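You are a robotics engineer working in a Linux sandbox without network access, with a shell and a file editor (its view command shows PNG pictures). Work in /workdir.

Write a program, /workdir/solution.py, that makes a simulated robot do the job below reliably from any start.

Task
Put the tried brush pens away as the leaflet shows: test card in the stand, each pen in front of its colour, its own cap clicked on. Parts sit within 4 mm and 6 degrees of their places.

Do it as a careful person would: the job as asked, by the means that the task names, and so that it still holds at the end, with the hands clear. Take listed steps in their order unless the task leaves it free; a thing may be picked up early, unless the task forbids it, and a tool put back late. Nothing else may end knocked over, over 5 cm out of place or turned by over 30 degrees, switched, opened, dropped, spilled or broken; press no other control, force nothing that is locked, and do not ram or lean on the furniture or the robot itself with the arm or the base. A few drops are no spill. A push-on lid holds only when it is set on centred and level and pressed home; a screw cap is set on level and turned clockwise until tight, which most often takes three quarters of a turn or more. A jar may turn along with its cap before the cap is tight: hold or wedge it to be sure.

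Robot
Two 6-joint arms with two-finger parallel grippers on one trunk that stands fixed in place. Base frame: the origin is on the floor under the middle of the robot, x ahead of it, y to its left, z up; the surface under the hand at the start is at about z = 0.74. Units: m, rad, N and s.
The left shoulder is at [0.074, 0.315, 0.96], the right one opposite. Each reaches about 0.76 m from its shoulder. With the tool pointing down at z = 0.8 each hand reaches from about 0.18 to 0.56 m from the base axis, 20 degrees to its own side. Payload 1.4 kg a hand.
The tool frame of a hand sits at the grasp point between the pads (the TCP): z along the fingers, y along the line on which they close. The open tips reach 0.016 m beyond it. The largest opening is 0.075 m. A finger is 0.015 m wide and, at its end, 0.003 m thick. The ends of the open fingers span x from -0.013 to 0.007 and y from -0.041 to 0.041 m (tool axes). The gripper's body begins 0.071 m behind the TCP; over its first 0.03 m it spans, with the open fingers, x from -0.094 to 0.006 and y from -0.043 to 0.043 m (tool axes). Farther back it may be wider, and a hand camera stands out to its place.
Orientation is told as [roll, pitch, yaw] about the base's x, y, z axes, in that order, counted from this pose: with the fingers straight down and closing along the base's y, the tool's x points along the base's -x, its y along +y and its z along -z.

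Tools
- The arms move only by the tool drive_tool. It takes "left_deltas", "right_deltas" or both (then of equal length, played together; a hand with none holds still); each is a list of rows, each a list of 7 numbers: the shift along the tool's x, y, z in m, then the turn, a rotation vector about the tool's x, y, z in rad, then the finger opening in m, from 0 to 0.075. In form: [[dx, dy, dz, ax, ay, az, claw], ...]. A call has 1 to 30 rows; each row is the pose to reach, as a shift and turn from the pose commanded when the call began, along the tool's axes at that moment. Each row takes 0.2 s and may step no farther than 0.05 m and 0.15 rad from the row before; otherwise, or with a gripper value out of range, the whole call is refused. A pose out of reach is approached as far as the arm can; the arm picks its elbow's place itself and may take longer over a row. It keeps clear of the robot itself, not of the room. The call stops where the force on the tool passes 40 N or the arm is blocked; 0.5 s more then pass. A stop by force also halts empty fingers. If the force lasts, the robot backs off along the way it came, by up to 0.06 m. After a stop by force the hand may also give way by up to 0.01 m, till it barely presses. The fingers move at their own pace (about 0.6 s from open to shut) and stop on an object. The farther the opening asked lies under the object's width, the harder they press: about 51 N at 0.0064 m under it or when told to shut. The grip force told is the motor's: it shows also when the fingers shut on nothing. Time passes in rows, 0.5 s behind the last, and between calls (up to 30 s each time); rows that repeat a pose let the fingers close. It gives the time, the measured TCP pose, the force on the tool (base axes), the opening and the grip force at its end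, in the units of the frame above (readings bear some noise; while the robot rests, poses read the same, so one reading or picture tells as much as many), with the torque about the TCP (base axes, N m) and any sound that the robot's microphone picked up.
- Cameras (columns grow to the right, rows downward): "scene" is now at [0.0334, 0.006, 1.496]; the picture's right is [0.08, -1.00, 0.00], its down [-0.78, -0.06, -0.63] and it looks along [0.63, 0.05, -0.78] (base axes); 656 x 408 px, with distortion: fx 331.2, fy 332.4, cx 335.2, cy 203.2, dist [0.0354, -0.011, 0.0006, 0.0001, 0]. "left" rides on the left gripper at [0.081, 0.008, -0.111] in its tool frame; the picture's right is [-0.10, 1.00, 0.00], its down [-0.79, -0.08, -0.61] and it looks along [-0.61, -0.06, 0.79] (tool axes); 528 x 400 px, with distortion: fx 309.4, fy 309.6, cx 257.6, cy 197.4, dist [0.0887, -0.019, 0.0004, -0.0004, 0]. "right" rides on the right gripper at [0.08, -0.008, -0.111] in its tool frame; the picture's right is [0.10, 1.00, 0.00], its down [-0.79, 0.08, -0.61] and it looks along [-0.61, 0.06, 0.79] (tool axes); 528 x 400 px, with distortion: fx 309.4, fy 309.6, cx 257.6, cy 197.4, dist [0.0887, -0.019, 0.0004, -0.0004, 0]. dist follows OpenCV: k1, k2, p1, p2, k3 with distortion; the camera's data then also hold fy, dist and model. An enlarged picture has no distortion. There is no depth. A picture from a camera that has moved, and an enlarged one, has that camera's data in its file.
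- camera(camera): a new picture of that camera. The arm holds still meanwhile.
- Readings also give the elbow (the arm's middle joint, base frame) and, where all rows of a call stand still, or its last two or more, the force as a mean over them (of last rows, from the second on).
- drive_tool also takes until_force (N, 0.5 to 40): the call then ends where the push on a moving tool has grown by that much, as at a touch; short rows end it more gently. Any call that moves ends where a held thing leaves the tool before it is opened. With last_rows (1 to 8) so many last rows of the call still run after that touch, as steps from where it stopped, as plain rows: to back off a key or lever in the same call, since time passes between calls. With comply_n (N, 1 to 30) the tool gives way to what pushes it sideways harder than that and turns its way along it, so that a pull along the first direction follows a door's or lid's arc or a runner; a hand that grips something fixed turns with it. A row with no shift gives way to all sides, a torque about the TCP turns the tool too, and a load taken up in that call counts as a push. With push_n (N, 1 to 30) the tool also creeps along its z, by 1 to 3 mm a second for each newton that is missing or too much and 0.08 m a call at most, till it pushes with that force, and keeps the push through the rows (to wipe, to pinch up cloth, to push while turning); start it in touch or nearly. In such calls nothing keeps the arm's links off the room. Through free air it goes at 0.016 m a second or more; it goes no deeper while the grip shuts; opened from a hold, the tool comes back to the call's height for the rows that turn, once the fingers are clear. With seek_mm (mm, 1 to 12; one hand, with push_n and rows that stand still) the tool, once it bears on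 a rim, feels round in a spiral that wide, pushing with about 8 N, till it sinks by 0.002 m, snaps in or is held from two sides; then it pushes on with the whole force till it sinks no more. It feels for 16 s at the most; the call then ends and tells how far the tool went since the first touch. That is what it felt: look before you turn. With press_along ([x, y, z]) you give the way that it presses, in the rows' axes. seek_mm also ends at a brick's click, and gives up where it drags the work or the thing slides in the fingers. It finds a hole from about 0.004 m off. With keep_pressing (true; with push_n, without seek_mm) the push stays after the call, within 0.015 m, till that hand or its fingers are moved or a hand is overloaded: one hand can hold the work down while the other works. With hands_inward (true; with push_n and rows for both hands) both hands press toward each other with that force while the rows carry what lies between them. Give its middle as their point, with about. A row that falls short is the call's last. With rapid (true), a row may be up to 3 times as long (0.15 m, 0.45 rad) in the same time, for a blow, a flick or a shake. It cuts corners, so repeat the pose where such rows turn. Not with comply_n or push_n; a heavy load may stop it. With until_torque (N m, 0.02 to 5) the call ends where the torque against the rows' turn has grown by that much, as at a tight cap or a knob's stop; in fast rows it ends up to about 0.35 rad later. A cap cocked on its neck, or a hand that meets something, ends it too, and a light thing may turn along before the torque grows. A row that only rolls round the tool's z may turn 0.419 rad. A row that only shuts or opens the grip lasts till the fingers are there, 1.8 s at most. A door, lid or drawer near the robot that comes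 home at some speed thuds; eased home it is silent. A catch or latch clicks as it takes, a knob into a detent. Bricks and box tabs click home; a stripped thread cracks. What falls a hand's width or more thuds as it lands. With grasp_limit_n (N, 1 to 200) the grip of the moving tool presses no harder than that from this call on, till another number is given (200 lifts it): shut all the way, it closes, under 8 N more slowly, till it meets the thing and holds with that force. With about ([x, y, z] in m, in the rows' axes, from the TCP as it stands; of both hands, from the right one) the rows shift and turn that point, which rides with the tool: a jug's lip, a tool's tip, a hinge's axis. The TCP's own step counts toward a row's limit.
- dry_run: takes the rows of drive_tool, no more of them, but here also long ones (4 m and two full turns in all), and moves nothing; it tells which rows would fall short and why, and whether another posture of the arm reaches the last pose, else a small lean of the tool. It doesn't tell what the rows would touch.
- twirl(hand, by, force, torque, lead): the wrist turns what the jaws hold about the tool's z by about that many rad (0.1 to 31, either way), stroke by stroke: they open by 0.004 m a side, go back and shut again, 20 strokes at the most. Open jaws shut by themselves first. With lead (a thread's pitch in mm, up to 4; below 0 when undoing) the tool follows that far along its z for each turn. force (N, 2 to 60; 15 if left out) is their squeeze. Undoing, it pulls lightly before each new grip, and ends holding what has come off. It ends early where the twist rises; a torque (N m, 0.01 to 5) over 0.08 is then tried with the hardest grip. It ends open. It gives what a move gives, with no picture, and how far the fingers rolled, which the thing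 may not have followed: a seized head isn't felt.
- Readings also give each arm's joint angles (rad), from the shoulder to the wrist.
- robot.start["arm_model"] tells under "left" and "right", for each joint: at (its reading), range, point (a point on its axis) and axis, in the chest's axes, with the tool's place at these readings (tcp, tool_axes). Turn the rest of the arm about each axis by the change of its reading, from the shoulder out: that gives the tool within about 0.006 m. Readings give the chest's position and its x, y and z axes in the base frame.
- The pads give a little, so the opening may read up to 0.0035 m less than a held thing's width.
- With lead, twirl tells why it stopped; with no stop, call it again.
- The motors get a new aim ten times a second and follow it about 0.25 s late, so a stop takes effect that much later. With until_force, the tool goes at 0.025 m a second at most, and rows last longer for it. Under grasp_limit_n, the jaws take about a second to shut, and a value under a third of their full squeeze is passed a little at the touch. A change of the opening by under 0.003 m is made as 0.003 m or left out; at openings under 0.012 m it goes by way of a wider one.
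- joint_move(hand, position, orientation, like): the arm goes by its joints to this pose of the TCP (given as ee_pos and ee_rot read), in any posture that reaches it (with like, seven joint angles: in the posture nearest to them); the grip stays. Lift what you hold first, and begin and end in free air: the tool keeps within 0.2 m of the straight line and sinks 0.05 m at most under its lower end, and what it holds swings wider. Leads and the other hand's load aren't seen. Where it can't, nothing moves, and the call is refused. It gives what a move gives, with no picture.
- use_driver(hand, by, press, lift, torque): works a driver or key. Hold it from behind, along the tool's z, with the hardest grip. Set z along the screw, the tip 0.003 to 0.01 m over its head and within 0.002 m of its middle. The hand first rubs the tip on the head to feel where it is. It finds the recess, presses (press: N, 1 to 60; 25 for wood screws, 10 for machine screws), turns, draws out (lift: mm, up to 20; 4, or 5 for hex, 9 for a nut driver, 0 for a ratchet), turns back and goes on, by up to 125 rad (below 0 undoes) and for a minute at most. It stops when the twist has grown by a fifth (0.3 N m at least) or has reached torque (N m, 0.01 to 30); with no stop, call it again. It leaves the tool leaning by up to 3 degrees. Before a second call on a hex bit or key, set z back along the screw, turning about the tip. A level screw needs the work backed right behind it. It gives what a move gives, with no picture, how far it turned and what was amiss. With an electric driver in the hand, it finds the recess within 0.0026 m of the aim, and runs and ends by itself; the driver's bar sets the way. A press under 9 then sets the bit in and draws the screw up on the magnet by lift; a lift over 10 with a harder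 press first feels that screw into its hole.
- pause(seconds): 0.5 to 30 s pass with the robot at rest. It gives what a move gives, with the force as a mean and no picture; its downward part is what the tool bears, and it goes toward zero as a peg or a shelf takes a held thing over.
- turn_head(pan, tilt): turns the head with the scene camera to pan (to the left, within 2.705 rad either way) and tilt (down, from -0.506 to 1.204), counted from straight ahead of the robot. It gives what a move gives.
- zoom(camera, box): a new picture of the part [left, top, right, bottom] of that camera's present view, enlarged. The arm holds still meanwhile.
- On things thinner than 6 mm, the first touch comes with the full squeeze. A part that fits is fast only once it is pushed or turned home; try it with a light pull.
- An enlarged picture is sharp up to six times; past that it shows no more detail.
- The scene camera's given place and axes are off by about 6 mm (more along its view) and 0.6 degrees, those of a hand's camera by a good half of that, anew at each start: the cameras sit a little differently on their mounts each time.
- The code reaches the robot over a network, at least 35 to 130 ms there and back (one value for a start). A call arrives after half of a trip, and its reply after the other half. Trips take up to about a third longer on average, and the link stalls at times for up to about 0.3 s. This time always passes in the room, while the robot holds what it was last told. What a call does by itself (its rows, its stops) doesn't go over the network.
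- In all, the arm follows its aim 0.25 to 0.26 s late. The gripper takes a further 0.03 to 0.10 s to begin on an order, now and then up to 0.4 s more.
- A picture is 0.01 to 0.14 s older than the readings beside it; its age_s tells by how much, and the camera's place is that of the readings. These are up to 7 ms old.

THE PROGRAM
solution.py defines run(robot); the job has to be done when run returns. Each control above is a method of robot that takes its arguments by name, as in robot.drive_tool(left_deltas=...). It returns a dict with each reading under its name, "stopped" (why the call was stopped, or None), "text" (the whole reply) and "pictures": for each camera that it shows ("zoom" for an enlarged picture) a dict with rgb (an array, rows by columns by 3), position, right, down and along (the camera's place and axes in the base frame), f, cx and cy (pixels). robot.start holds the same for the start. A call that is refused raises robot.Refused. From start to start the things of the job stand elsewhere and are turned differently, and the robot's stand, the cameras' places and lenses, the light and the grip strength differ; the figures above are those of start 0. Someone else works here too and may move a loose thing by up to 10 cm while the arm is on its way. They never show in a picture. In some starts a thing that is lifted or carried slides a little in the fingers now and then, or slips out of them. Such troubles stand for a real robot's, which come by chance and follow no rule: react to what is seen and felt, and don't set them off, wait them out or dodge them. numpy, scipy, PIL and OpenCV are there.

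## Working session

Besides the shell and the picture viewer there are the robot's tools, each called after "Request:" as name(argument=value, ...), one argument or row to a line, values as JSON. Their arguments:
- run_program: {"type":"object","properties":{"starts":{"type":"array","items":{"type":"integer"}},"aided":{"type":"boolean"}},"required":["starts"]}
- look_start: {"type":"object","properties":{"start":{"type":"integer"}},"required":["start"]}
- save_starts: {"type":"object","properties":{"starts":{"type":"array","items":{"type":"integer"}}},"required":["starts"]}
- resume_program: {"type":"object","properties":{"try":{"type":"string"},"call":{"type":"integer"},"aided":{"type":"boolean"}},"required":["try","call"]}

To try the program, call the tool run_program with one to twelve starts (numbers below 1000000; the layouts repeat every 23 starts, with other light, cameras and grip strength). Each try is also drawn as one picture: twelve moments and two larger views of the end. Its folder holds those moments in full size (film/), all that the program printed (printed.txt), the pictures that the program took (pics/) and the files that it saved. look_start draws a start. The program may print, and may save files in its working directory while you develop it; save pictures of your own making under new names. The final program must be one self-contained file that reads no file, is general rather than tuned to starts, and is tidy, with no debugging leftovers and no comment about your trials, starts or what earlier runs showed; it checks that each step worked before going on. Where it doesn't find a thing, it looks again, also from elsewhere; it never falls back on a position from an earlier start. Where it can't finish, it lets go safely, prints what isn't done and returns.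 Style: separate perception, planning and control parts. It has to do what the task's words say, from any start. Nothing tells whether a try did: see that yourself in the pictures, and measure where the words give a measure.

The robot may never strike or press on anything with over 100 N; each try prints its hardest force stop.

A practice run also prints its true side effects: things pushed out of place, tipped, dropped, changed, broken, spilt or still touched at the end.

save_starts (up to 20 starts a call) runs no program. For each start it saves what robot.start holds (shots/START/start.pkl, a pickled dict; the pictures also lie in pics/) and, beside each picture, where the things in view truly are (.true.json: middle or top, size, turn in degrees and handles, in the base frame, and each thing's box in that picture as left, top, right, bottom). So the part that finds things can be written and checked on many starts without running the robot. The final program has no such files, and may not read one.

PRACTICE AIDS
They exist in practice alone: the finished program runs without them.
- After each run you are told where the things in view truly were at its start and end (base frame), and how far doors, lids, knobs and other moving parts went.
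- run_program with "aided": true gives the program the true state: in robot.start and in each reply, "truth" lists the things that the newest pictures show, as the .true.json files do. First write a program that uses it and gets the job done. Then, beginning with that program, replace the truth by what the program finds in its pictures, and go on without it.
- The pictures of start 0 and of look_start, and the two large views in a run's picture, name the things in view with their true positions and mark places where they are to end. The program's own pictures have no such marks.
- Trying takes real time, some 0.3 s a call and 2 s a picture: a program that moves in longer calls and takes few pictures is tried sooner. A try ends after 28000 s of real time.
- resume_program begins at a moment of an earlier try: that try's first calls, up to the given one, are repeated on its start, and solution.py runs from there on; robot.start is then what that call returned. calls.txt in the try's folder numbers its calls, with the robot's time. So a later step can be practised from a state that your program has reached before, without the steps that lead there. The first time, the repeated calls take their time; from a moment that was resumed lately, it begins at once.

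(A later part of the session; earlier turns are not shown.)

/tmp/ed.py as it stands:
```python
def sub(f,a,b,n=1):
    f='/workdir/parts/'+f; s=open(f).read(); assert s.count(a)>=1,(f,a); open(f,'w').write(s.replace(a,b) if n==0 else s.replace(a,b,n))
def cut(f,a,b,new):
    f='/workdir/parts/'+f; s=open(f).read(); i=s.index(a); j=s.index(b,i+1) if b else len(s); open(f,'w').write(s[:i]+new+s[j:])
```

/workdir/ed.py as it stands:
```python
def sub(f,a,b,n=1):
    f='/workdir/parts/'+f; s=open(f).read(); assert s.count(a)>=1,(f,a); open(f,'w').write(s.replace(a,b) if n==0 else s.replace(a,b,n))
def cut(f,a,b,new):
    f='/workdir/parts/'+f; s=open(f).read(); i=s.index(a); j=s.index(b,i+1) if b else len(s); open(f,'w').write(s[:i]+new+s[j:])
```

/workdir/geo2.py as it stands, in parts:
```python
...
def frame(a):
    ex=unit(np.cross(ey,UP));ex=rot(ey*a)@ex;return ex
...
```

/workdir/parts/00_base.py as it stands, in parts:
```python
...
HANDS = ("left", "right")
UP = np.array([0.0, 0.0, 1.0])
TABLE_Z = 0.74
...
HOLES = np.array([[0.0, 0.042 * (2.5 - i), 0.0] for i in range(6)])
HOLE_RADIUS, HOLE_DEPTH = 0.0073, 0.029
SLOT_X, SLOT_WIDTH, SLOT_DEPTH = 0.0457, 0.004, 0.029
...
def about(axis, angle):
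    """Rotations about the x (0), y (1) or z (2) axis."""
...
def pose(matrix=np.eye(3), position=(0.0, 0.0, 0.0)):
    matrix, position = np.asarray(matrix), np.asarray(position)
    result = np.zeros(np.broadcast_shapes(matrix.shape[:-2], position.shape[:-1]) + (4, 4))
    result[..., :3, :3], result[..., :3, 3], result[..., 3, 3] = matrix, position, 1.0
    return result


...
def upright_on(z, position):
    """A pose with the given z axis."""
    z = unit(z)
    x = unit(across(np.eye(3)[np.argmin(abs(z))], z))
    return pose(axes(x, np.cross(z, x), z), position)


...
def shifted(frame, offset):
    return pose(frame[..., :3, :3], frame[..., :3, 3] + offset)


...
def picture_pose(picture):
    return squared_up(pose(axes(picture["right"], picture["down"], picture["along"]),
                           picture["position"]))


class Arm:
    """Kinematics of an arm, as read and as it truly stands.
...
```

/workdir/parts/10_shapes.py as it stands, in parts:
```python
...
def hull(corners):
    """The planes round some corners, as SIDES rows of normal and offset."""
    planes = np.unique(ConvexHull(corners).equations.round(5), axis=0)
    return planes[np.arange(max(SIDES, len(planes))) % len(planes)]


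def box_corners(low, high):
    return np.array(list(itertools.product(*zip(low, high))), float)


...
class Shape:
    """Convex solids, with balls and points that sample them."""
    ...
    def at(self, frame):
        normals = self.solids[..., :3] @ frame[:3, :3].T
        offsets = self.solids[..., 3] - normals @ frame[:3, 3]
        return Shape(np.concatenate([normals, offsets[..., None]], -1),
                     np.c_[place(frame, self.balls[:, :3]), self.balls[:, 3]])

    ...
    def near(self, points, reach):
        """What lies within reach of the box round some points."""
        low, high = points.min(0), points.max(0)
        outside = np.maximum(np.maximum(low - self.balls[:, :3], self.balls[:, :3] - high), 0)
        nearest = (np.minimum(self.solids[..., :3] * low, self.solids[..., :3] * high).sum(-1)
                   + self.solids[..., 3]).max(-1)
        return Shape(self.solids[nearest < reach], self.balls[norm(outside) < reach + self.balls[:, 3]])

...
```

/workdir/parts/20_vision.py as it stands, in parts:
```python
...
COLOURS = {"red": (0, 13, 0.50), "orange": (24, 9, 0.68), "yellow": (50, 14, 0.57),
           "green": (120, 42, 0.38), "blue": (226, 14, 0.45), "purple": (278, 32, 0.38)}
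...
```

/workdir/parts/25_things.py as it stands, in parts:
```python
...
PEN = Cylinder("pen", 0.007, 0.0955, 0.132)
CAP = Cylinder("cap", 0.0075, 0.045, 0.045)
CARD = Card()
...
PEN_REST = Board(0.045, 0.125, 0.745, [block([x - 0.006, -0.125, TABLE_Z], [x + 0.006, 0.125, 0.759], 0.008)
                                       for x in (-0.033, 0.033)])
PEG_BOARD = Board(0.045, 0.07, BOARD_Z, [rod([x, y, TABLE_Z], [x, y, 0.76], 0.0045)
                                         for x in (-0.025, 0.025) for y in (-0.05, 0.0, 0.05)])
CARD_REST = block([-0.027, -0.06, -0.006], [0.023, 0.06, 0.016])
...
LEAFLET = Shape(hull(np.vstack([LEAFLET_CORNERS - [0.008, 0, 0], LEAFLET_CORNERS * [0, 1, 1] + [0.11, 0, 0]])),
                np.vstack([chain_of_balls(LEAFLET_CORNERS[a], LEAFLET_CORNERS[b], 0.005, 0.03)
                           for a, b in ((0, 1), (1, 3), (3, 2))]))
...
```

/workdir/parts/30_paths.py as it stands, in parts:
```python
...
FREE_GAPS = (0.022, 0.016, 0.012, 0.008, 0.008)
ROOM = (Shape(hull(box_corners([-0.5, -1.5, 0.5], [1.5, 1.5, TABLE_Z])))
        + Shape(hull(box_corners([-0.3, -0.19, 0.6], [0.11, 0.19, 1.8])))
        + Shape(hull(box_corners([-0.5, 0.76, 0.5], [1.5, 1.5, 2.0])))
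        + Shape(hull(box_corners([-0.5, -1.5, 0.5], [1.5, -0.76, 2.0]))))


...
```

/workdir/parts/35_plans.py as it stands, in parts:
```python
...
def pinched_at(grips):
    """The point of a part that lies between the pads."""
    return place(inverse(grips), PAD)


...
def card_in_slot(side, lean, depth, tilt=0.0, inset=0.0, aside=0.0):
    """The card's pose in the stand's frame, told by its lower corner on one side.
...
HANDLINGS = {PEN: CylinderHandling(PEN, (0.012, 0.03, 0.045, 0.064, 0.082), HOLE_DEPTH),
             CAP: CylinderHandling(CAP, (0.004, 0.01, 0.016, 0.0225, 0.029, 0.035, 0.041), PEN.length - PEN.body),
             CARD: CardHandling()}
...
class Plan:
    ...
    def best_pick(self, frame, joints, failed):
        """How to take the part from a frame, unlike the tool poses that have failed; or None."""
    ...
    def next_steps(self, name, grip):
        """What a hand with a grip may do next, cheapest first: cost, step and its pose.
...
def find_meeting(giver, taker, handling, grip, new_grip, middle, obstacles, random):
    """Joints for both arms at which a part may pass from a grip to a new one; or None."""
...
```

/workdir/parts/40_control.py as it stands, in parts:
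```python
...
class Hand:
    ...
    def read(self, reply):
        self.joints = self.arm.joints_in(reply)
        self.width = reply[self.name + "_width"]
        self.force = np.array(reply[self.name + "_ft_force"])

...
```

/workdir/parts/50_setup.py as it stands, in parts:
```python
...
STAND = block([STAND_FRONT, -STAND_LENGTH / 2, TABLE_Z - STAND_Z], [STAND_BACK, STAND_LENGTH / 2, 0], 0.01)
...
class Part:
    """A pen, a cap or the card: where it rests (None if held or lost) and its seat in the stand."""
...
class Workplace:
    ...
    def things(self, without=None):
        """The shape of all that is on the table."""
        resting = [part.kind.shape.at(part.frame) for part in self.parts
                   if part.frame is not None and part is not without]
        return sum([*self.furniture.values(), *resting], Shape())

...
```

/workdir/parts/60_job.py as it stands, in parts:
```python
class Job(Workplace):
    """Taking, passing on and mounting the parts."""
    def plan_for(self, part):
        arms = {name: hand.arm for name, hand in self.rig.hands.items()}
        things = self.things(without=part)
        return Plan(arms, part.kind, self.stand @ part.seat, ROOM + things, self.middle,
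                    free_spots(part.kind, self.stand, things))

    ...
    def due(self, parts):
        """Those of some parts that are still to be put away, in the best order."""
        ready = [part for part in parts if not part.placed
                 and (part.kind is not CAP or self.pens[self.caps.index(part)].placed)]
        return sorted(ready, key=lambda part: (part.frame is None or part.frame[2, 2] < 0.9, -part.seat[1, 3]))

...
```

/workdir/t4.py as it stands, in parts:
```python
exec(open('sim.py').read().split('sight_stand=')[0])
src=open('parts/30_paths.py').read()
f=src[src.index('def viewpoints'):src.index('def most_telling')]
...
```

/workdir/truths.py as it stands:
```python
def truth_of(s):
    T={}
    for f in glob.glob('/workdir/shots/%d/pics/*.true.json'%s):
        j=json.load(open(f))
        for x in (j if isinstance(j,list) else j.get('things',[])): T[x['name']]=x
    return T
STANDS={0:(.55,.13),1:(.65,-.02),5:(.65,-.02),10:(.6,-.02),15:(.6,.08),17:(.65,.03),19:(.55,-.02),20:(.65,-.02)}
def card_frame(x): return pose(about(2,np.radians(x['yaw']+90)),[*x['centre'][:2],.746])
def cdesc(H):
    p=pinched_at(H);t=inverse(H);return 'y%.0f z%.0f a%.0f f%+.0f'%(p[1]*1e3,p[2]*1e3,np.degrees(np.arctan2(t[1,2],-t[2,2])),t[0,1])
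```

View /tmp/m.png

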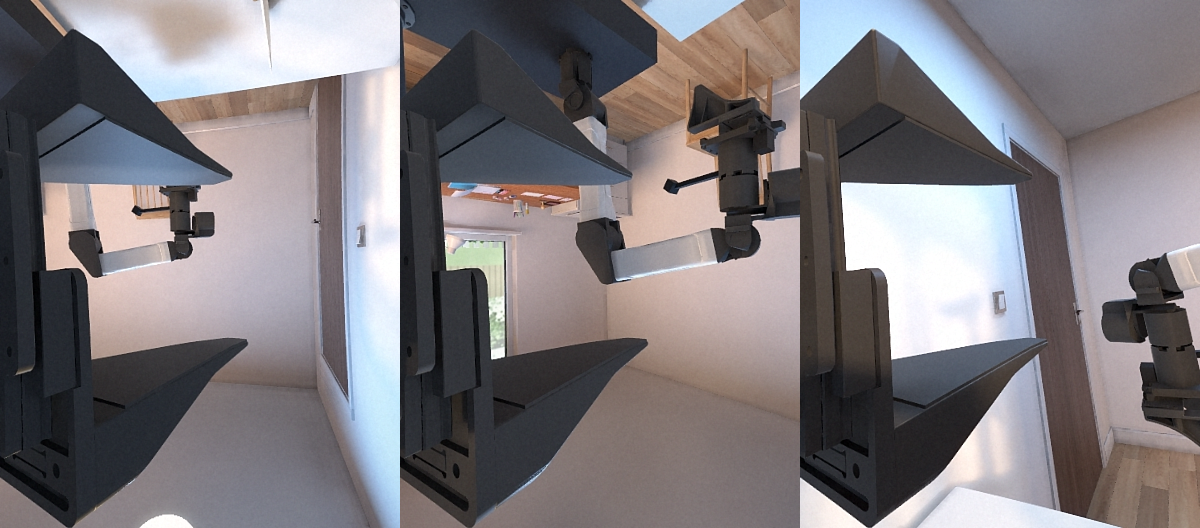

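```bash
cd /workdir && python3 - <<'E'
exec(open('lib.py').read())
p=json.load(open('runs/020_start0/pics/008_left.json'));print({k:v for k,v in p.items() if k!='text'})
F=picture_pose(p)
def ray(u,v):
    x,y=v,399-u
    xy=cv2.undistortPoints(np.array([[[x,y]]],float),np.array([[p['f'],0,p['cx']],[0,p['fy'],p['cy']],[0,0,1]]),np.array(p['dist']))[0,0]
    return F[:3,:3]@np.r_[xy,1]
for n,(u,v) in dict(foot=(8,14),footedge=(16,14),cornerA=(256,65),cornerB=(256,25),base=(176,52),rear=(150,85)).items():
    r=ray(u,v)
    print(n,[ (F[:3,3]+r*(z-F[2,3])/r[2]).round(3) for z in (0.893,0.85)])
p=json.load(open('runs/020_start0/pics/000_scene.json'));print(p['position'])
E
python3 - <<'E'
import cv2
im=cv2.imread('/workdir/runs/020_start0/pics/008_left.png');im=cv2.rotate(im,cv2.ROTATE_90_COUNTERCLOCKWISE)
im=((im/255.)**0.55*255).astype('u1');cv2.imwrite('/tmp/m.png',cv2.resize(im[330:],None,fx=2.5,fy=2.5,interpolation=cv2.INTER_CUBIC))
E
```

```text
{'position': [0.5753, 0.1024, 1.2597], 'right': [-0.0152, 0.0006, 0.9999], 'down': [-0.6945, 0.7194, -0.0109], 'along': [-0.7194, -0.6946, -0.0105], 'f': 309.4, 'cx': 257.6, 'cy': 197.4, 'fy': 309.6, 'dist': [0.0887, -0.019, 0.0004, -0.0004, 0], 'model': 'radial', 'age_s': 0.038}
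foot [array([ 0.034, -0.03 ,  0.893]), array([-0.029, -0.045,  0.85 ])]
footedge [array([ 0.042, -0.038,  0.893]), array([-0.02 , -0.054,  0.85 ])]
cornerA [array([ 0.22 , -0.388,  0.893]), array([ 0.179, -0.445,  0.85 ])]
cornerB [array([ 0.278, -0.308,  0.893]), array([ 0.243, -0.356,  0.85 ])]
base [array([ 0.146, -0.255,  0.893]), array([ 0.096, -0.297,  0.85 ])]
rear [array([ 0.031, -0.279,  0.893]), array([-0.033, -0.324,  0.85 ])]
[0.0334, 0.006, 1.496]
```

View /tmp/m.png

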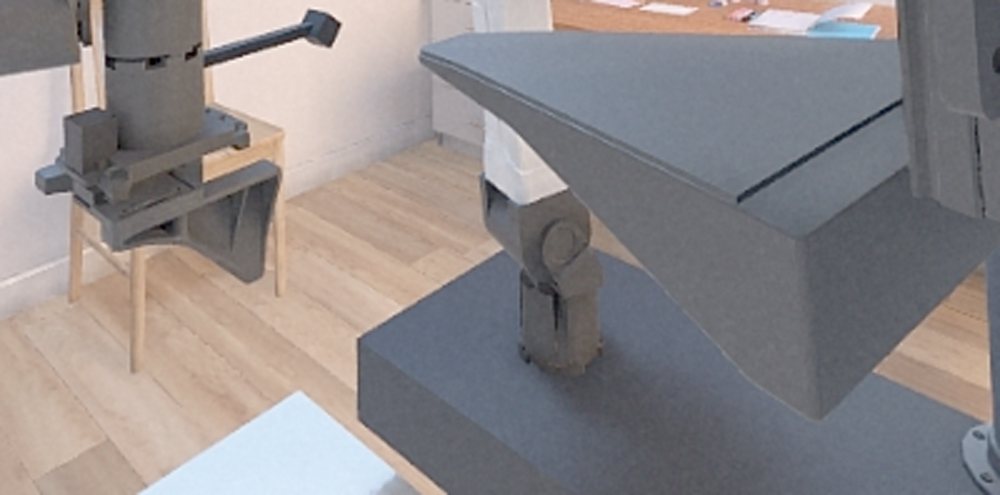

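```bash
cd /workdir && python3 - <<'E'
from ed import *
sub('30_paths.py','''ROOM = (Shape(hull(box_corners([-0.5, -1.5, 0.5], [1.5, 1.5, TABLE_Z])))
        + Shape(hull(box_corners([-0.3, -0.19, 0.6], [0.11, 0.19, 1.8])))
        + Shape(hull(box_corners([-0.5, 0.76, 0.5], [1.5, 1.5, 2.0])))
        + Shape(hull(box_corners([-0.5, -1.5, 0.5], [1.5, -0.76, 2.0]))))
''','''# The table, the robot's trunk, mast and head, and the bounds on either side.
ROOM = Shape([hull(box_corners(low, high)) for low, high in (
    ([-0.5, -1.5, 0.5], [1.5, 1.5, TABLE_Z]), ([-0.3, -0.49, 0.5], [0.16, 0.49, 0.83]),
    ([-0.3, -0.07, 0.5], [0.0, 0.07, 1.8]), ([-0.3, -0.12, 1.38], [0.12, 0.12, 1.8]),
    ([-0.5, 0.76, 0.5], [1.5, 1.5, 2.0]), ([-0.5, -1.5, 0.5], [1.5, -0.76, 2.0]))])
''')
sub('10_shapes.py',"low, high = points.min(0), points.max(0)","low, high = points.min(0, initial=9.0), points.max(0, initial=-9.0)")
E
grep -n "def .*frame" t*.py g*.py mock.py sim.py | head; python3 - <<'E'
exec(open('/workdir/lib.py').read());exec(open('/workdir/truths.py').read())
import scipy;print(scipy.__version__,np.__version__)
for s in range(23):
    T=truth_of(s);b=T.get('wooden peg board',{});r=T.get('notched pen rest',{})
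    print(s,T.get('pink pen stand',{}).get('centre',STANDS.get(s))[:2],'rest',r.get('centre',[0,0])[:2],r.get('yaw'),'board',b.get('centre',[0,0])[:2],b.get('yaw'),[(v['yaw'],v['tilt']) for k,v in T.items() if 'cap' in k and v['tilt']>5])
E
```

```text
truths.py:8:def card_frame(x): return pose(about(2,np.radians(x['yaw']+90)),[*x['centre'][:2],.746])
geo2.py:27:def frame(a):
1.16.1 2.3.5
0 (0.55, 0.13) rest [0.533, 0.463] -92.0 board [0.409, -0.06] -128.0 [(123.0, 90)]
1 (0.65, -0.02) rest [0.526, 0.296] -81.0 board [0.449, -0.18] -94.0 [(-124.0, 90), (33.0, 90), (157.0, 90), (-157.0, 90)]
2 [0.6, -0.07] rest [0.437, 0.19] -98.0 board [0.453, -0.3] -69.0 [(-98.0, 90), (45.0, 90), (-159.0, 90)]
3 [0.65, 0.03] rest [0.51, 0.276] -102.0 board [0.439, -0.155] -87.0 [(-129.0, 113)]
4 [0.55, -0.02] rest [0.492, 0.286] -105.0 board [0.443, -0.18] -89.0 [(97.0, 90), (116.0, 90), (17.0, 90)]
5 (0.65, -0.02) rest [0.572, 0.318] -79.0 board [0, 0] None [(-55.0, 90), (-91.0, 90), (-22.0, 90)]
6 [0.6, 0.13] rest [0.526, 0.419] -119.0 board [0.435, -0.023] -96.0 [(-42.0, 90), (113.0, 90)]
7 [0.55, -0.07] rest [0.497, 0.238] -70.0 board [0.423, -0.214] -103.0 [(-133.0, 90), (-161.0, 90)]
8 [0.55, 0.03] rest [0.41, 0.326] -66.0 board [0.411, -0.215] -121.0 [(-163.0, 90)]
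9 [0.6, 0.08] rest [0.443, 0.375] -88.0 board [0.386, -0.095] -90.0 [(35.0, 90)]
10 (0.6, -0.02) rest [0.545, 0.325] -98.0 board [0.511, -0.259] -121.0 [(-129.0, 90), (-67.0, 112), (178.0, 90)]
11 [0.6, 0.03] rest [0.497, 0.349] -63.0 board [0.47, -0.248] -95.0 [(83.0, 90), (149.0, 90)]
12 [0.55, 0.03] rest [0.417, 0.323] -106.0 board [0.439, -0.183] -96.0 [(-48.0, 90), (172.0, 90)]
13 [0.55, -0.07] rest [0.511, 0.259] -79.0 board [0.406, -0.334] -57.0 [(-171.0, 90)]
14 [0.55, 0.03] rest [0.467, 0.335] -88.0 board [0.389, -0.143] -91.0 [(-89.0, 90), (82.0, 90)]
15 (0.6, 0.08) rest [0.504, 0.358] -101.0 board [0.453, -0.169] -93.0 [(150.0, 90), (-8.0, 90)]
16 [0.55, -0.02] rest [0.521, 0.315] -98.0 board [0.417, -0.286] -86.0 [(81.0, 90)]
17 (0.65, 0.03) rest [0.572, 0.342] -97.0 board [0.44, -0.222] -60.0 [(-65.0, 90)]
18 [0.55, 0.08] rest [0.497, 0.394] -63.0 board [0.446, -0.232] -57.0 [(-90.0, 90), (118.0, 90), (-127.0, 90)]
19 (0.55, -0.02) rest [0.449, 0.269] -110.0 board [0.381, -0.231] -76.0 [(-156.0, 90), (-38.0, 90)]
20 (0.65, -0.02) rest [0.527, 0.306] -101.0 board [0.477, -0.218] -69.0 [(-97.0, 90)]
21 [0.55, 0.03] rest [0.397, 0.224] -107.0 board [0.532, -0.249] -103.0 [(180.0, 90)]
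22 [0.6, -0.02] rest [0.513, 0.262] -88.0 board [0.396, -0.165] -86.0 [(160.0, 90)]
```

```bash
cd /workdir && cat > world.py <<'E'
exec(open('lib.py').read());exec(open('truths.py').read())
import types
def cyl_frame(kind,x,flip=False):
    t=np.radians(x['tilt']);y=np.radians(x['yaw']+90)
    z=np.array([np.sin(t)*np.cos(y),np.sin(t)*np.sin(y),np.cos(t)])
    if flip and x['tilt']==90: z=-z
    return upright_on(z,np.array(x['centre'])-z*kind.length/2)
def world(s,flip=False):
    T=truth_of(s);j=Job.__new__(Job);j.random=np.random.default_rng(1)
    j.rig=types.SimpleNamespace(hands={n:types.SimpleNamespace(arm=Arm(n),name=n,load=None) for n in HANDS})
    sx,sy=T['pink pen stand']['centre'][:2] if 'pink pen stand' in T else STANDS[s]
    j.stand=pose(position=[sx-.0178,sy,.78]);j.card=Part(CARD,'any');j.card.frame=card_frame(T['pen test card']);j.card.seat=card_in_slot(1,0,SLOT_DEPTH)
    j.pens,j.caps=([Part(k,c) for c in COLOURS] for k in (PEN,CAP));j.parts=[j.card,*j.pens,*j.caps]
    for i,(p,c) in enumerate(zip(j.pens,j.caps)):
        p.frame=cyl_frame(PEN,T[p.colour+' brush pen']);c.frame=cyl_frame(CAP,T[c.colour+' pen cap'],flip)
        p.seat=pose(position=HOLES[i]-HOLE_DEPTH*UP);c.seat=shifted(p.seat,PEN.body*UP)
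    j.furniture={'stand':STAND.at(j.stand),'leaflet':LEAFLET.at(pose(position=[sx+.18,sy+.05,0])),'card rest':CARD_REST.at(j.card.frame)}
    for n,k,b in (('pen rest','notched pen rest',PEN_REST),('peg board','wooden peg board',PEG_BOARD)):
        if k in T: j.furniture[n]=b.shape.at(pose(about(2,np.radians(T[k]['yaw']+90)),[*T[k]['centre'][:2],0]))
    return j
def gdesc(H,part):
    if part.kind is CARD: return cdesc(H)
    return '%.0f/%.0f'%(np.degrees(np.arctan2(H[0,2],H[2,2])),pinched_at(H)[2]*1e3)
def dry(j,part):
    arms={n:h.arm for n,h in j.rig.hands.items()};o='';frame=part.frame;part.frame=None
    pl=j.plan_for(part);name=None;ok=False
    for k in range(7):
        if name is None:
            p=pl.best_pick(frame,{n:np.array([0,0,1.6,1.2,0,0]) for n in HANDS},[])
            if p is None: o+=' NOPICK';break
            name,g=p.hand,p.grip;o+=' %s%s(%.1f)'%(name[0],gdesc(g,part),p.cost)
        for i,(c,st,tg) in enumerate(pl.next_steps(name,g)[:8]):
            if st=='mount': o+=' %sM%.1f'%('!'*i,c);ok=True;break
            if st=='put down': o+=' %sDOWN'%('!'*i);frame=tg@g;name=None;break
            oth=HANDS[name=='left']
            if find_meeting(arms[name],arms[oth],HANDLINGS[part.kind],g,tg,j.middle,ROOM+j.things(),j.random) is not None: name,g=oth,tg;o+=' %s>%s'%('!'*i,gdesc(g,part));break
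        else: o+=' STUCK';break
        if ok: break
    part.frame,part.placed=j.stand@part.seat,True
    return o
E
cat > t16.py <<'E'
exec(open('world.py').read())
from multiprocessing import Pool
what=sys.argv[1]
def one(a):
    s,flip=a;j=world(s,flip);out=[];t=time.time()
    for parts in [j.card],j.pens,j.caps:
        for p in j.due(parts):
            w='lying' if p.kind is CAP and p.frame[2,2]<.9 else p.kind.name
            if w==what: out.append(dry(j,p))
            else: p.frame,p.placed=j.stand@p.seat,True
    return '%d%s'%(s,'f'*flip)+' |'.join(out)
for k in (PEN,CAP,CARD): HANDLINGS[k].passes
S=[int(x) for x in sys.argv[2:]] or range(23)
with Pool(2) as P:
    for r in P.imap(one,[(s,f) for s in S for f in ((0,1) if what=='lying' else (0,))]): print(r,flush=True)
E
time OMP_NUM_THREADS=1 timeout 560 python3 t16.py lying
```

```text
0 l-90/41(3.3) >-15/4 >-165/41 M0.0
0f l-90/35(3.4) >45/4 >-165/35 M0.0
1 r-60/16(6.2) >-150/41 DOWN l-135/41(0.4) M0.2 | r-90/41(2.9) >30/4 >-135/29 M0.2 | l90/4(2.4) >-135/41 M0.1 | r-90/29(2.9) >60/4 >-135/35 M0.1
1f r120/29(6.7) >30/4 >-120/35 M1.1 | r90/4(2.8) >-120/41 M1.2 | l90/4(2.2) >-135/41 M0.1 | r90/16(3.5) >-150/41 DOWN r-135/41(0.3) M0.1
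2 r-60/4(2.3) >-135/41 M0.2 | r105/41(3.9) >-30/4 >-150/41 M0.0 | l-45/4(1.6) >-150/41 M0.0
2f r90/10(1.9) >-135/41 M0.2 | r-75/4(4.4) >-150/41 DOWN r-150/41(0.3) M0.0 | r-120/41(0.6) M0.2
3 r-45/4(1.7) >-135/41 M0.3
3f r-45/4(1.7) >-135/41 M0.3
4 r90/10(1.9) >-135/41 M0.0 | r135/41(3.3) M0.7 | r-120/41(1.5) M0.1
4f r-90/35(3.0) >45/4 >-135/29 M0.1 | r-75/4(2.9) >-150/41 M0.0 | l-60/4(2.4) >-150/41 M0.0
5 r-45/4(1.6) >-135/41 M0.1 | l-45/4(1.6) >-135/41 M0.1 | l120/4(2.5) >-135/41 M0.1
5f r105/4(1.4) >-135/41 M0.1 | r135/41(2.1) DOWN r-135/29(0.4) M0.1 | r135/41(1.9) M1.5
6 r-75/4(3.0) >-150/41 M0.0 | l90/4(3.0) >-135/35 M0.3
6f r105/10(2.7) >-150/41 M0.0 | l90/4(2.5) >-135/35 M0.3
7 r-120/41(1.7) M0.5 | r90/4(2.6) >-135/41 M0.1
7f r-120/41(1.3) M0.5 | r90/4(1.9) >-135/41 M0.1
8 r90/4(1.9) >-135/41 M0.1
8f r-120/41(1.4) M0.5
9 r90/4(1.7) >-150/41 M0.0
9f r-120/41(3.1) M1.3
10 r-60/4(1.5) >-150/41 M0.0 | r-60/10(2.0) >-135/41 M0.1 | r-120/41(1.5) M0.8
10f r135/41(2.0) DOWN l-150/41(0.3) M0.0 | r-60/10(2.0) >-135/41 M0.1 | r60/4(1.8) >-135/29 M0.1multiprocessing.pool.RemoteTraceback: 
"""
Traceback (most recent call last):
  File "/workdir/t16.py", line 5, in one
    s,flip=a;j=world(s,flip);out=[];t=time.time()
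               ~~~~~^^^^^^^^
  File "<string>", line 15, in world
KeyError: 'orange brush pen'
"""

The above exception was the direct cause of the following exception:

Traceback (most recent call last):
  File "/workdir/t16.py", line 15, in <module>
    for r in P.imap(one,[(s,f) for s in S for f in ((0,1) if what=='lying' else (0,))]): print(r,flush=True)
             ~~~~~~^^^^^^^^^^^^^^^^^^^^^^^^^^^^^^^^^^^^^^^^^^^^^^^^^^^^^^^^^^^^^^^^^^^^
KeyError: 'orange brush pen'

real	0m25.764s
user	0m45.547s
sys	0m1.878s
```

```bash
cd /workdir && python3 - <<'E'
s=open('world.py').read()
s=s.replace("p.frame=cyl_frame(PEN,T[p.colour+' brush pen']);c.frame=cyl_frame(CAP,T[c.colour+' pen cap'],flip)","p.frame=cyl_frame(PEN,T[p.colour+' brush pen']) if p.colour+' brush pen' in T else None;c.frame=cyl_frame(CAP,T[c.colour+' pen cap'],flip) if c.colour+' pen cap' in T else None")
open('world.py','w').write(s)
s=open('t16.py').read()
s=s.replace("w='lying' if","w='' if p.frame is None else 'lying' if")
open('t16.py','w').write(s)
E
time OMP_NUM_THREADS=1 timeout 560 python3 t16.py lying 11 12 13 14 15 16 17 18 19 20 21 22;  OMP_NUM_THREADS=1 timeout 560 python3 t16.py cap | cut -c1-150
```

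```text
11 r105/4(1.7) >-135/41 M0.1 | r90/4(3.1) >-135/41 M0.1
11f r-75/41(2.7) >-15/4 >-135/35 M0.1 | r-75/4(3.2) >-135/41 M0.1
12 r-60/4(2.5) >-150/41 M0.0 | r-90/35(3.3) >45/4 >-150/35 M0.0
12f r90/4(1.8) >-150/41 M0.0 | r90/10(2.4) >-135/41 M0.1
13 r-120/41(1.9) M0.7
13f r75/4(2.1) >-135/29 M0.1
14 r-90/29(2.9) >60/4 >-135/29 M0.1 | r120/41(3.3) M0.9
14f r90/16(1.9) >-150/41 M0.0 | l-60/4(3.5) >-150/41 M0.0
15 r90/4(1.7) >-150/41 M0.0 | r90/4(2.1) >-135/41 M0.1
15f r-45/4(3.5) >-150/41 M0.0 | r-105/41(2.4) M0.9
16 r90/4(1.8) >-135/41 M0.1
16f r-60/4(2.2) >-135/41 M0.1
17 r-75/4(3.4) >-135/41 M0.3
17f r90/10(2.1) >-135/41 M0.3
18 r-90/35(3.6) >45/4 >-120/29 M0.8 | r90/4(1.8) >-150/41 M0.0 | r-90/41(2.7) >-15/4 >-150/35 M0.0
18f r90/10(1.9) >-135/41 M0.0 | r-90/41(2.9) >30/4 >-135/29 M0.1 | r90/4(1.7) >-150/41 M0.0
19 r90/4(1.7) >-150/41 M0.0 | r-75/4(3.7) >-135/41 M0.3
19f r90/16(1.8) >-150/41 M0.0 | r105/29(2.4) M1.0
20 r-90/22(3.4) >45/4 >-135/29 M0.1
20f r90/23(3.9) >-135/41 DOWN r-135/41(0.4) M0.1
21 r90/23(2.2) >-135/41 M0.0
21f r90/4(1.8) >-150/41 M0.0
22 r90/4(2.1) >-135/41 M0.1
22f r-90/41(3.2) >45/4 >-135/22 M0.2
0 l-135/41(0.3) M0.0 | l-135/41(0.3) M0.0 | l-135/41(0.3) M0.0 | l-150/41(0.3) M0.0 | r-150/41(0.2) M0.0
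1 l-135/35(0.5) M0.1 | r-135/35(0.6) M0.3
2 r-135/35(0.3) M0.1 | r-135/41(0.3) M0.1 | r-150/41(0.2) M0.0
3 l-135/35(0.4) M0.1 | l-135/41(0.5) M0.2 | l-135/41(0.5) M0.2 | r-135/35(0.4) M0.2 | r-135/35(0.4) M0.1
4 r-135/35(0.3) M0.1 | r-150/41(0.2) M0.0 | r-150/41(0.2) M0.0
5 l-135/41(0.6) M0.2 | r-135/35(0.6) M0.3 | r-135/41(0.4) M0.2
6 l-135/41(0.3) M0.0 | l-150/41(0.3) M0.0 | l-150/41(0.3) M0.0 | l-135/41(0.3) M0.1
7 r-150/41(0.2) M0.0 | r-150/41(0.2) M0.0 | r165/41(0.2) M0.0 | r-150/41(0.2) M0.0
8 l-135/41(0.4) M0.0 | r-135/41(0.3) M0.2 | r-135/41(0.3) M0.1 | r-150/41(0.2) M0.0 | r-150/41(0.2) M0.0
9 l-135/41(0.3) M0.0 | l-150/41(0.3) M0.0 | l-150/41(0.3) M0.0 | l-135/41(0.3) M0.1 | r-135/41(0.3) M0.1
10 r-135/41(0.4) M0.2 | r-150/41(0.2) M0.0 | r-150/41(0.2) M0.0
11 l-120/41(0.8) M0.2 | l-120/41(0.7) M0.1 | r-135/41(0.4) M0.2 | r-150/41(0.2) M0.0
12 l-135/41(0.4) M0.0 | r-135/41(0.4) M0.2 | r-135/41(0.3) M0.1 | r-150/41(0.2) M0.0
13 r-150/29(0.3) M0.0 | r-150/41(0.2) M0.0 | r-150/41(0.2) M0.0 | r165/35(0.2) M0.0 | r-165/41(0.2) M0.0
14 l-135/41(0.3) M0.0 | l-135/41(0.3) M0.0 | r-150/41(0.2) M0.0 | r-150/41(0.2) M0.0
15 l-135/41(0.4) M0.0 | l-135/41(0.4) M0.1 | l-135/35(0.5) M0.1 | r-135/41(0.4) M0.1
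16 r-135/35(0.3) M0.1 | r-135/35(0.3) M0.1 | r-150/41(0.2) M0.0 | r-150/41(0.2) M0.0 | r-165/41(0.2) M0.0
17 l-120/41(0.9) M0.3 | l-135/41(0.5) M0.2 | l-135/41(0.6) M0.2 | r-135/35(0.4) M0.2 | r-135/35(0.3) M0.1
18 l-120/41(0.7) M0.1 | r-135/35(0.4) M0.2 | r-150/41(0.2) M0.0
19 r-135/35(0.3) M0.1 | r-150/41(0.2) M0.0 | r-150/41(0.2) M0.0 | r165/29(0.2) M0.0
20 l-120/41(1.0) M0.4 | l-135/35(0.8) M0.2 | r-135/35(0.6) M0.3 | r-135/41(0.4) M0.2 | r-135/41(0.3) M0.1
21 r-135/41(0.5) M0.3 | r-135/41(0.3) M0.1 | r-150/41(0.2) M0.0 | r-150/41(0.2) M0.0 | r-150/41(0.2) M0.0
22 l-135/41(0.4) M0.1 | r-135/41(0.3) M0.2 | r-135/41(0.3) M0.1 | r-150/41(0.2) M0.0 | r-150/41(0.2) M0.0
real	0m22.648s
user	0m38.966s
sys	0m1.482s
```

```bash
cd /workdir && OMP_NUM_THREADS=1 timeout 560 python3 t16.py pen | sed 's/l-45\/45(1\.[0-9]) >-135\/82 M0\.[0-2]/ok/g' | cut -c1-200;  OMP_NUM_THREADS=1 timeout 560 python3 t16.py card
```

```text
0 l-45/45(1.5) >-120/82 M0.0 | l-45/45(1.5) >-120/82 M0.0 | ok | ok | ok | l-60/45(1.5) >-150/82 M0.0
1 l-45/45(1.5) >-120/82 M0.0 | l-45/45(1.5) >-120/82 M0.0 | ok | ok | ok | ok
2 l-60/45(1.6) >-120/82 M0.0 | ok | l-60/45(1.6) >-120/82 M0.0 | l-60/45(1.6) >-120/82 M0.0 | ok | l-60/45(1.5) >-150/82 M0.0
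3 l-45/45(1.5) >-120/82 M0.0 | l-45/45(1.5) >-120/82 M0.0 | l-45/45(1.5) >-120/82 M0.0 | ok | ok | ok
4 ok | ok | l-60/45(1.5) >-120/82 M0.0 | ok | ok | l-60/45(1.5) >-150/82 M0.0
5 l-45/45(1.5) >-120/82 M0.0 | l-45/45(1.5) >-120/82 M0.0 | ok | ok | ok | ok
6 l-45/45(1.5) >-105/82 M0.0 | l-45/45(1.5) >-120/82 M0.0 | l-45/45(1.5) >-120/82 M0.0 | l-45/45(1.6) >-120/82 M0.0 | ok | ok
7 l-60/45(1.5) >-150/82 M0.0 | ok | ok | ok | ok | l-60/45(1.5) >-150/82 M0.0
8 l-60/45(1.6) >-120/82 M0.0 | ok | ok | l-60/45(1.6) >-120/82 M0.0 | ok | l-60/45(1.5) >-150/82 M0.0
9 l-60/45(1.6) >-120/82 M0.0 | l-60/45(1.6) >-120/82 M0.0 | l-60/45(1.6) >-120/82 M0.0 | ok | l-60/45(1.6) >-120/82 M0.0 | ok
10 ok | ok | ok | ok | ok | l-60/45(1.5) >-150/82 M0.0
11 l-45/45(1.5) >-120/82 M0.0 | l-60/45(1.5) >-120/82 M0.0 | ok | ok | ok
12 ok | l-60/45(1.6) >-120/82 M0.0 | l-60/45(1.6) >-120/82 M0.0 | ok | l-60/45(1.6) >-120/82 M0.0 | l-60/45(1.5) >-150/82 M0.0
13 l-60/45(1.5) >-150/82 M0.0 | ok | ok | ok | ok | l-60/45(1.5) >-150/82 M0.0
14 ok | ok | l-60/45(1.6) >-120/82 M0.0 | ok | ok | l-60/45(1.5) >-150/82 M0.0
15 l-45/45(1.5) >-120/82 M0.0 | l-45/45(1.5) >-120/82 M0.0 | ok | ok | ok | ok
16 ok | ok | ok | ok | ok | l-60/45(1.5) >-150/82 M0.0
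17 l-45/45(1.5) >-120/82 M0.0 | l-45/45(1.5) >-120/82 M0.0 | l-45/45(1.5) >-120/82 M0.0 | ok | ok | ok
18 l-45/45(1.5) >-120/82 M0.0 | ok | ok | ok | l-60/45(1.5) >-150/82 M0.0
19 ok | l-60/45(1.6) >-120/82 M0.0 | l-60/45(1.6) >-120/82 M0.0 | ok | l-60/45(1.6) >-120/82 M0.0 | l-60/45(1.5) >-150/82 M0.0
20 l-45/45(1.5) >-120/82 M0.0 | l-45/45(1.5) >-120/82 M0.0 | ok | ok | ok | ok
21 l-60/45(1.6) >-120/82 M0.0 | r90/45(1.5) >-135/82 M0.0 | l-60/45(1.6) >-120/82 M0.0 | l-60/45(1.6) >-120/82 M0.0 | l-60/45(1.6) >-120/82 M0.0 | l-60/45(1.5) >-150/82 M0.0
22 ok | ok | ok | ok | ok | l-60/45(1.5) >-150/82 M0.0
0 ly113 z85 a-45 f+1(1.0) M0.3
1 ry115 z115 a-70 f-1(7.5) >y70 z112 a30 f-1 >y0 z12 a180 f-1 >y92 z115 a-85 f+1 M2.3
2 ry113 z85 a-45 f-1(5.6) >y70 z112 a30 f-1 >y0 z12 a180 f-1 >y92 z115 a-90 f+1 M0.2
3 ry115 z115 a-70 f+1(7.0) >y-113 z12 a165 f-1 >y-92 z115 a85 f-1 M2.0
4 ry-115 z115 a75 f-1(2.7) M0.1
5 ry113 z85 a-60 f+1(11.2) >y70 z112 a15 f+1 >y0 z12 a180 f-1 >y92 z115 a-85 f+1 M2.3
6 ly115 z115 a-70 f+1(5.2) >y0 z12 a-150 f-1 >y70 z112 a-45 f+1 M1.4
7 ry-113 z85 a45 f-1(1.1) M0.1
8 ry-115 z115 a70 f-1(0.3) M0.0
9 ry-92 z115 a85 f-1(0.5) M0.1
10 ry-115 z115 a70 f-1(2.8) M0.8
11 ry-115 z115 a75 f-1(1.0) M0.3
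12 ly115 z115 a-75 f+1(1.7) M0.2
13 ly115 z115 a-75 f+1(3.3) M0.0
14 ry-113 z85 a45 f-1(1.5) M0.0
15 ry-92 z115 a80 f-1(0.3) M0.0
16 ly115 z115 a-70 f+1(1.6) M0.0
17 ry115 z115 a-75 f+1(7.4) >y-113 z12 a165 f-1 >y-92 z115 a85 f-1 M2.0
18 ry-113 z85 a45 f-1(0.8) M0.1
19 ly115 z115 a-75 f+1(4.6) M0.0
20 ry115 z115 a-75 f+1(10.5) >y70 z112 a30 f-1 >y0 z12 a180 f-1 >y92 z115 a-85 f+1 M2.3
21 ly115 z115 a-75 f+1(4.1) M0.2
22 ry115 z115 a-70 f+1(6.6) >y-113 z12 a165 f-1 >y-113 z85 a60 f-1 M0.8
```

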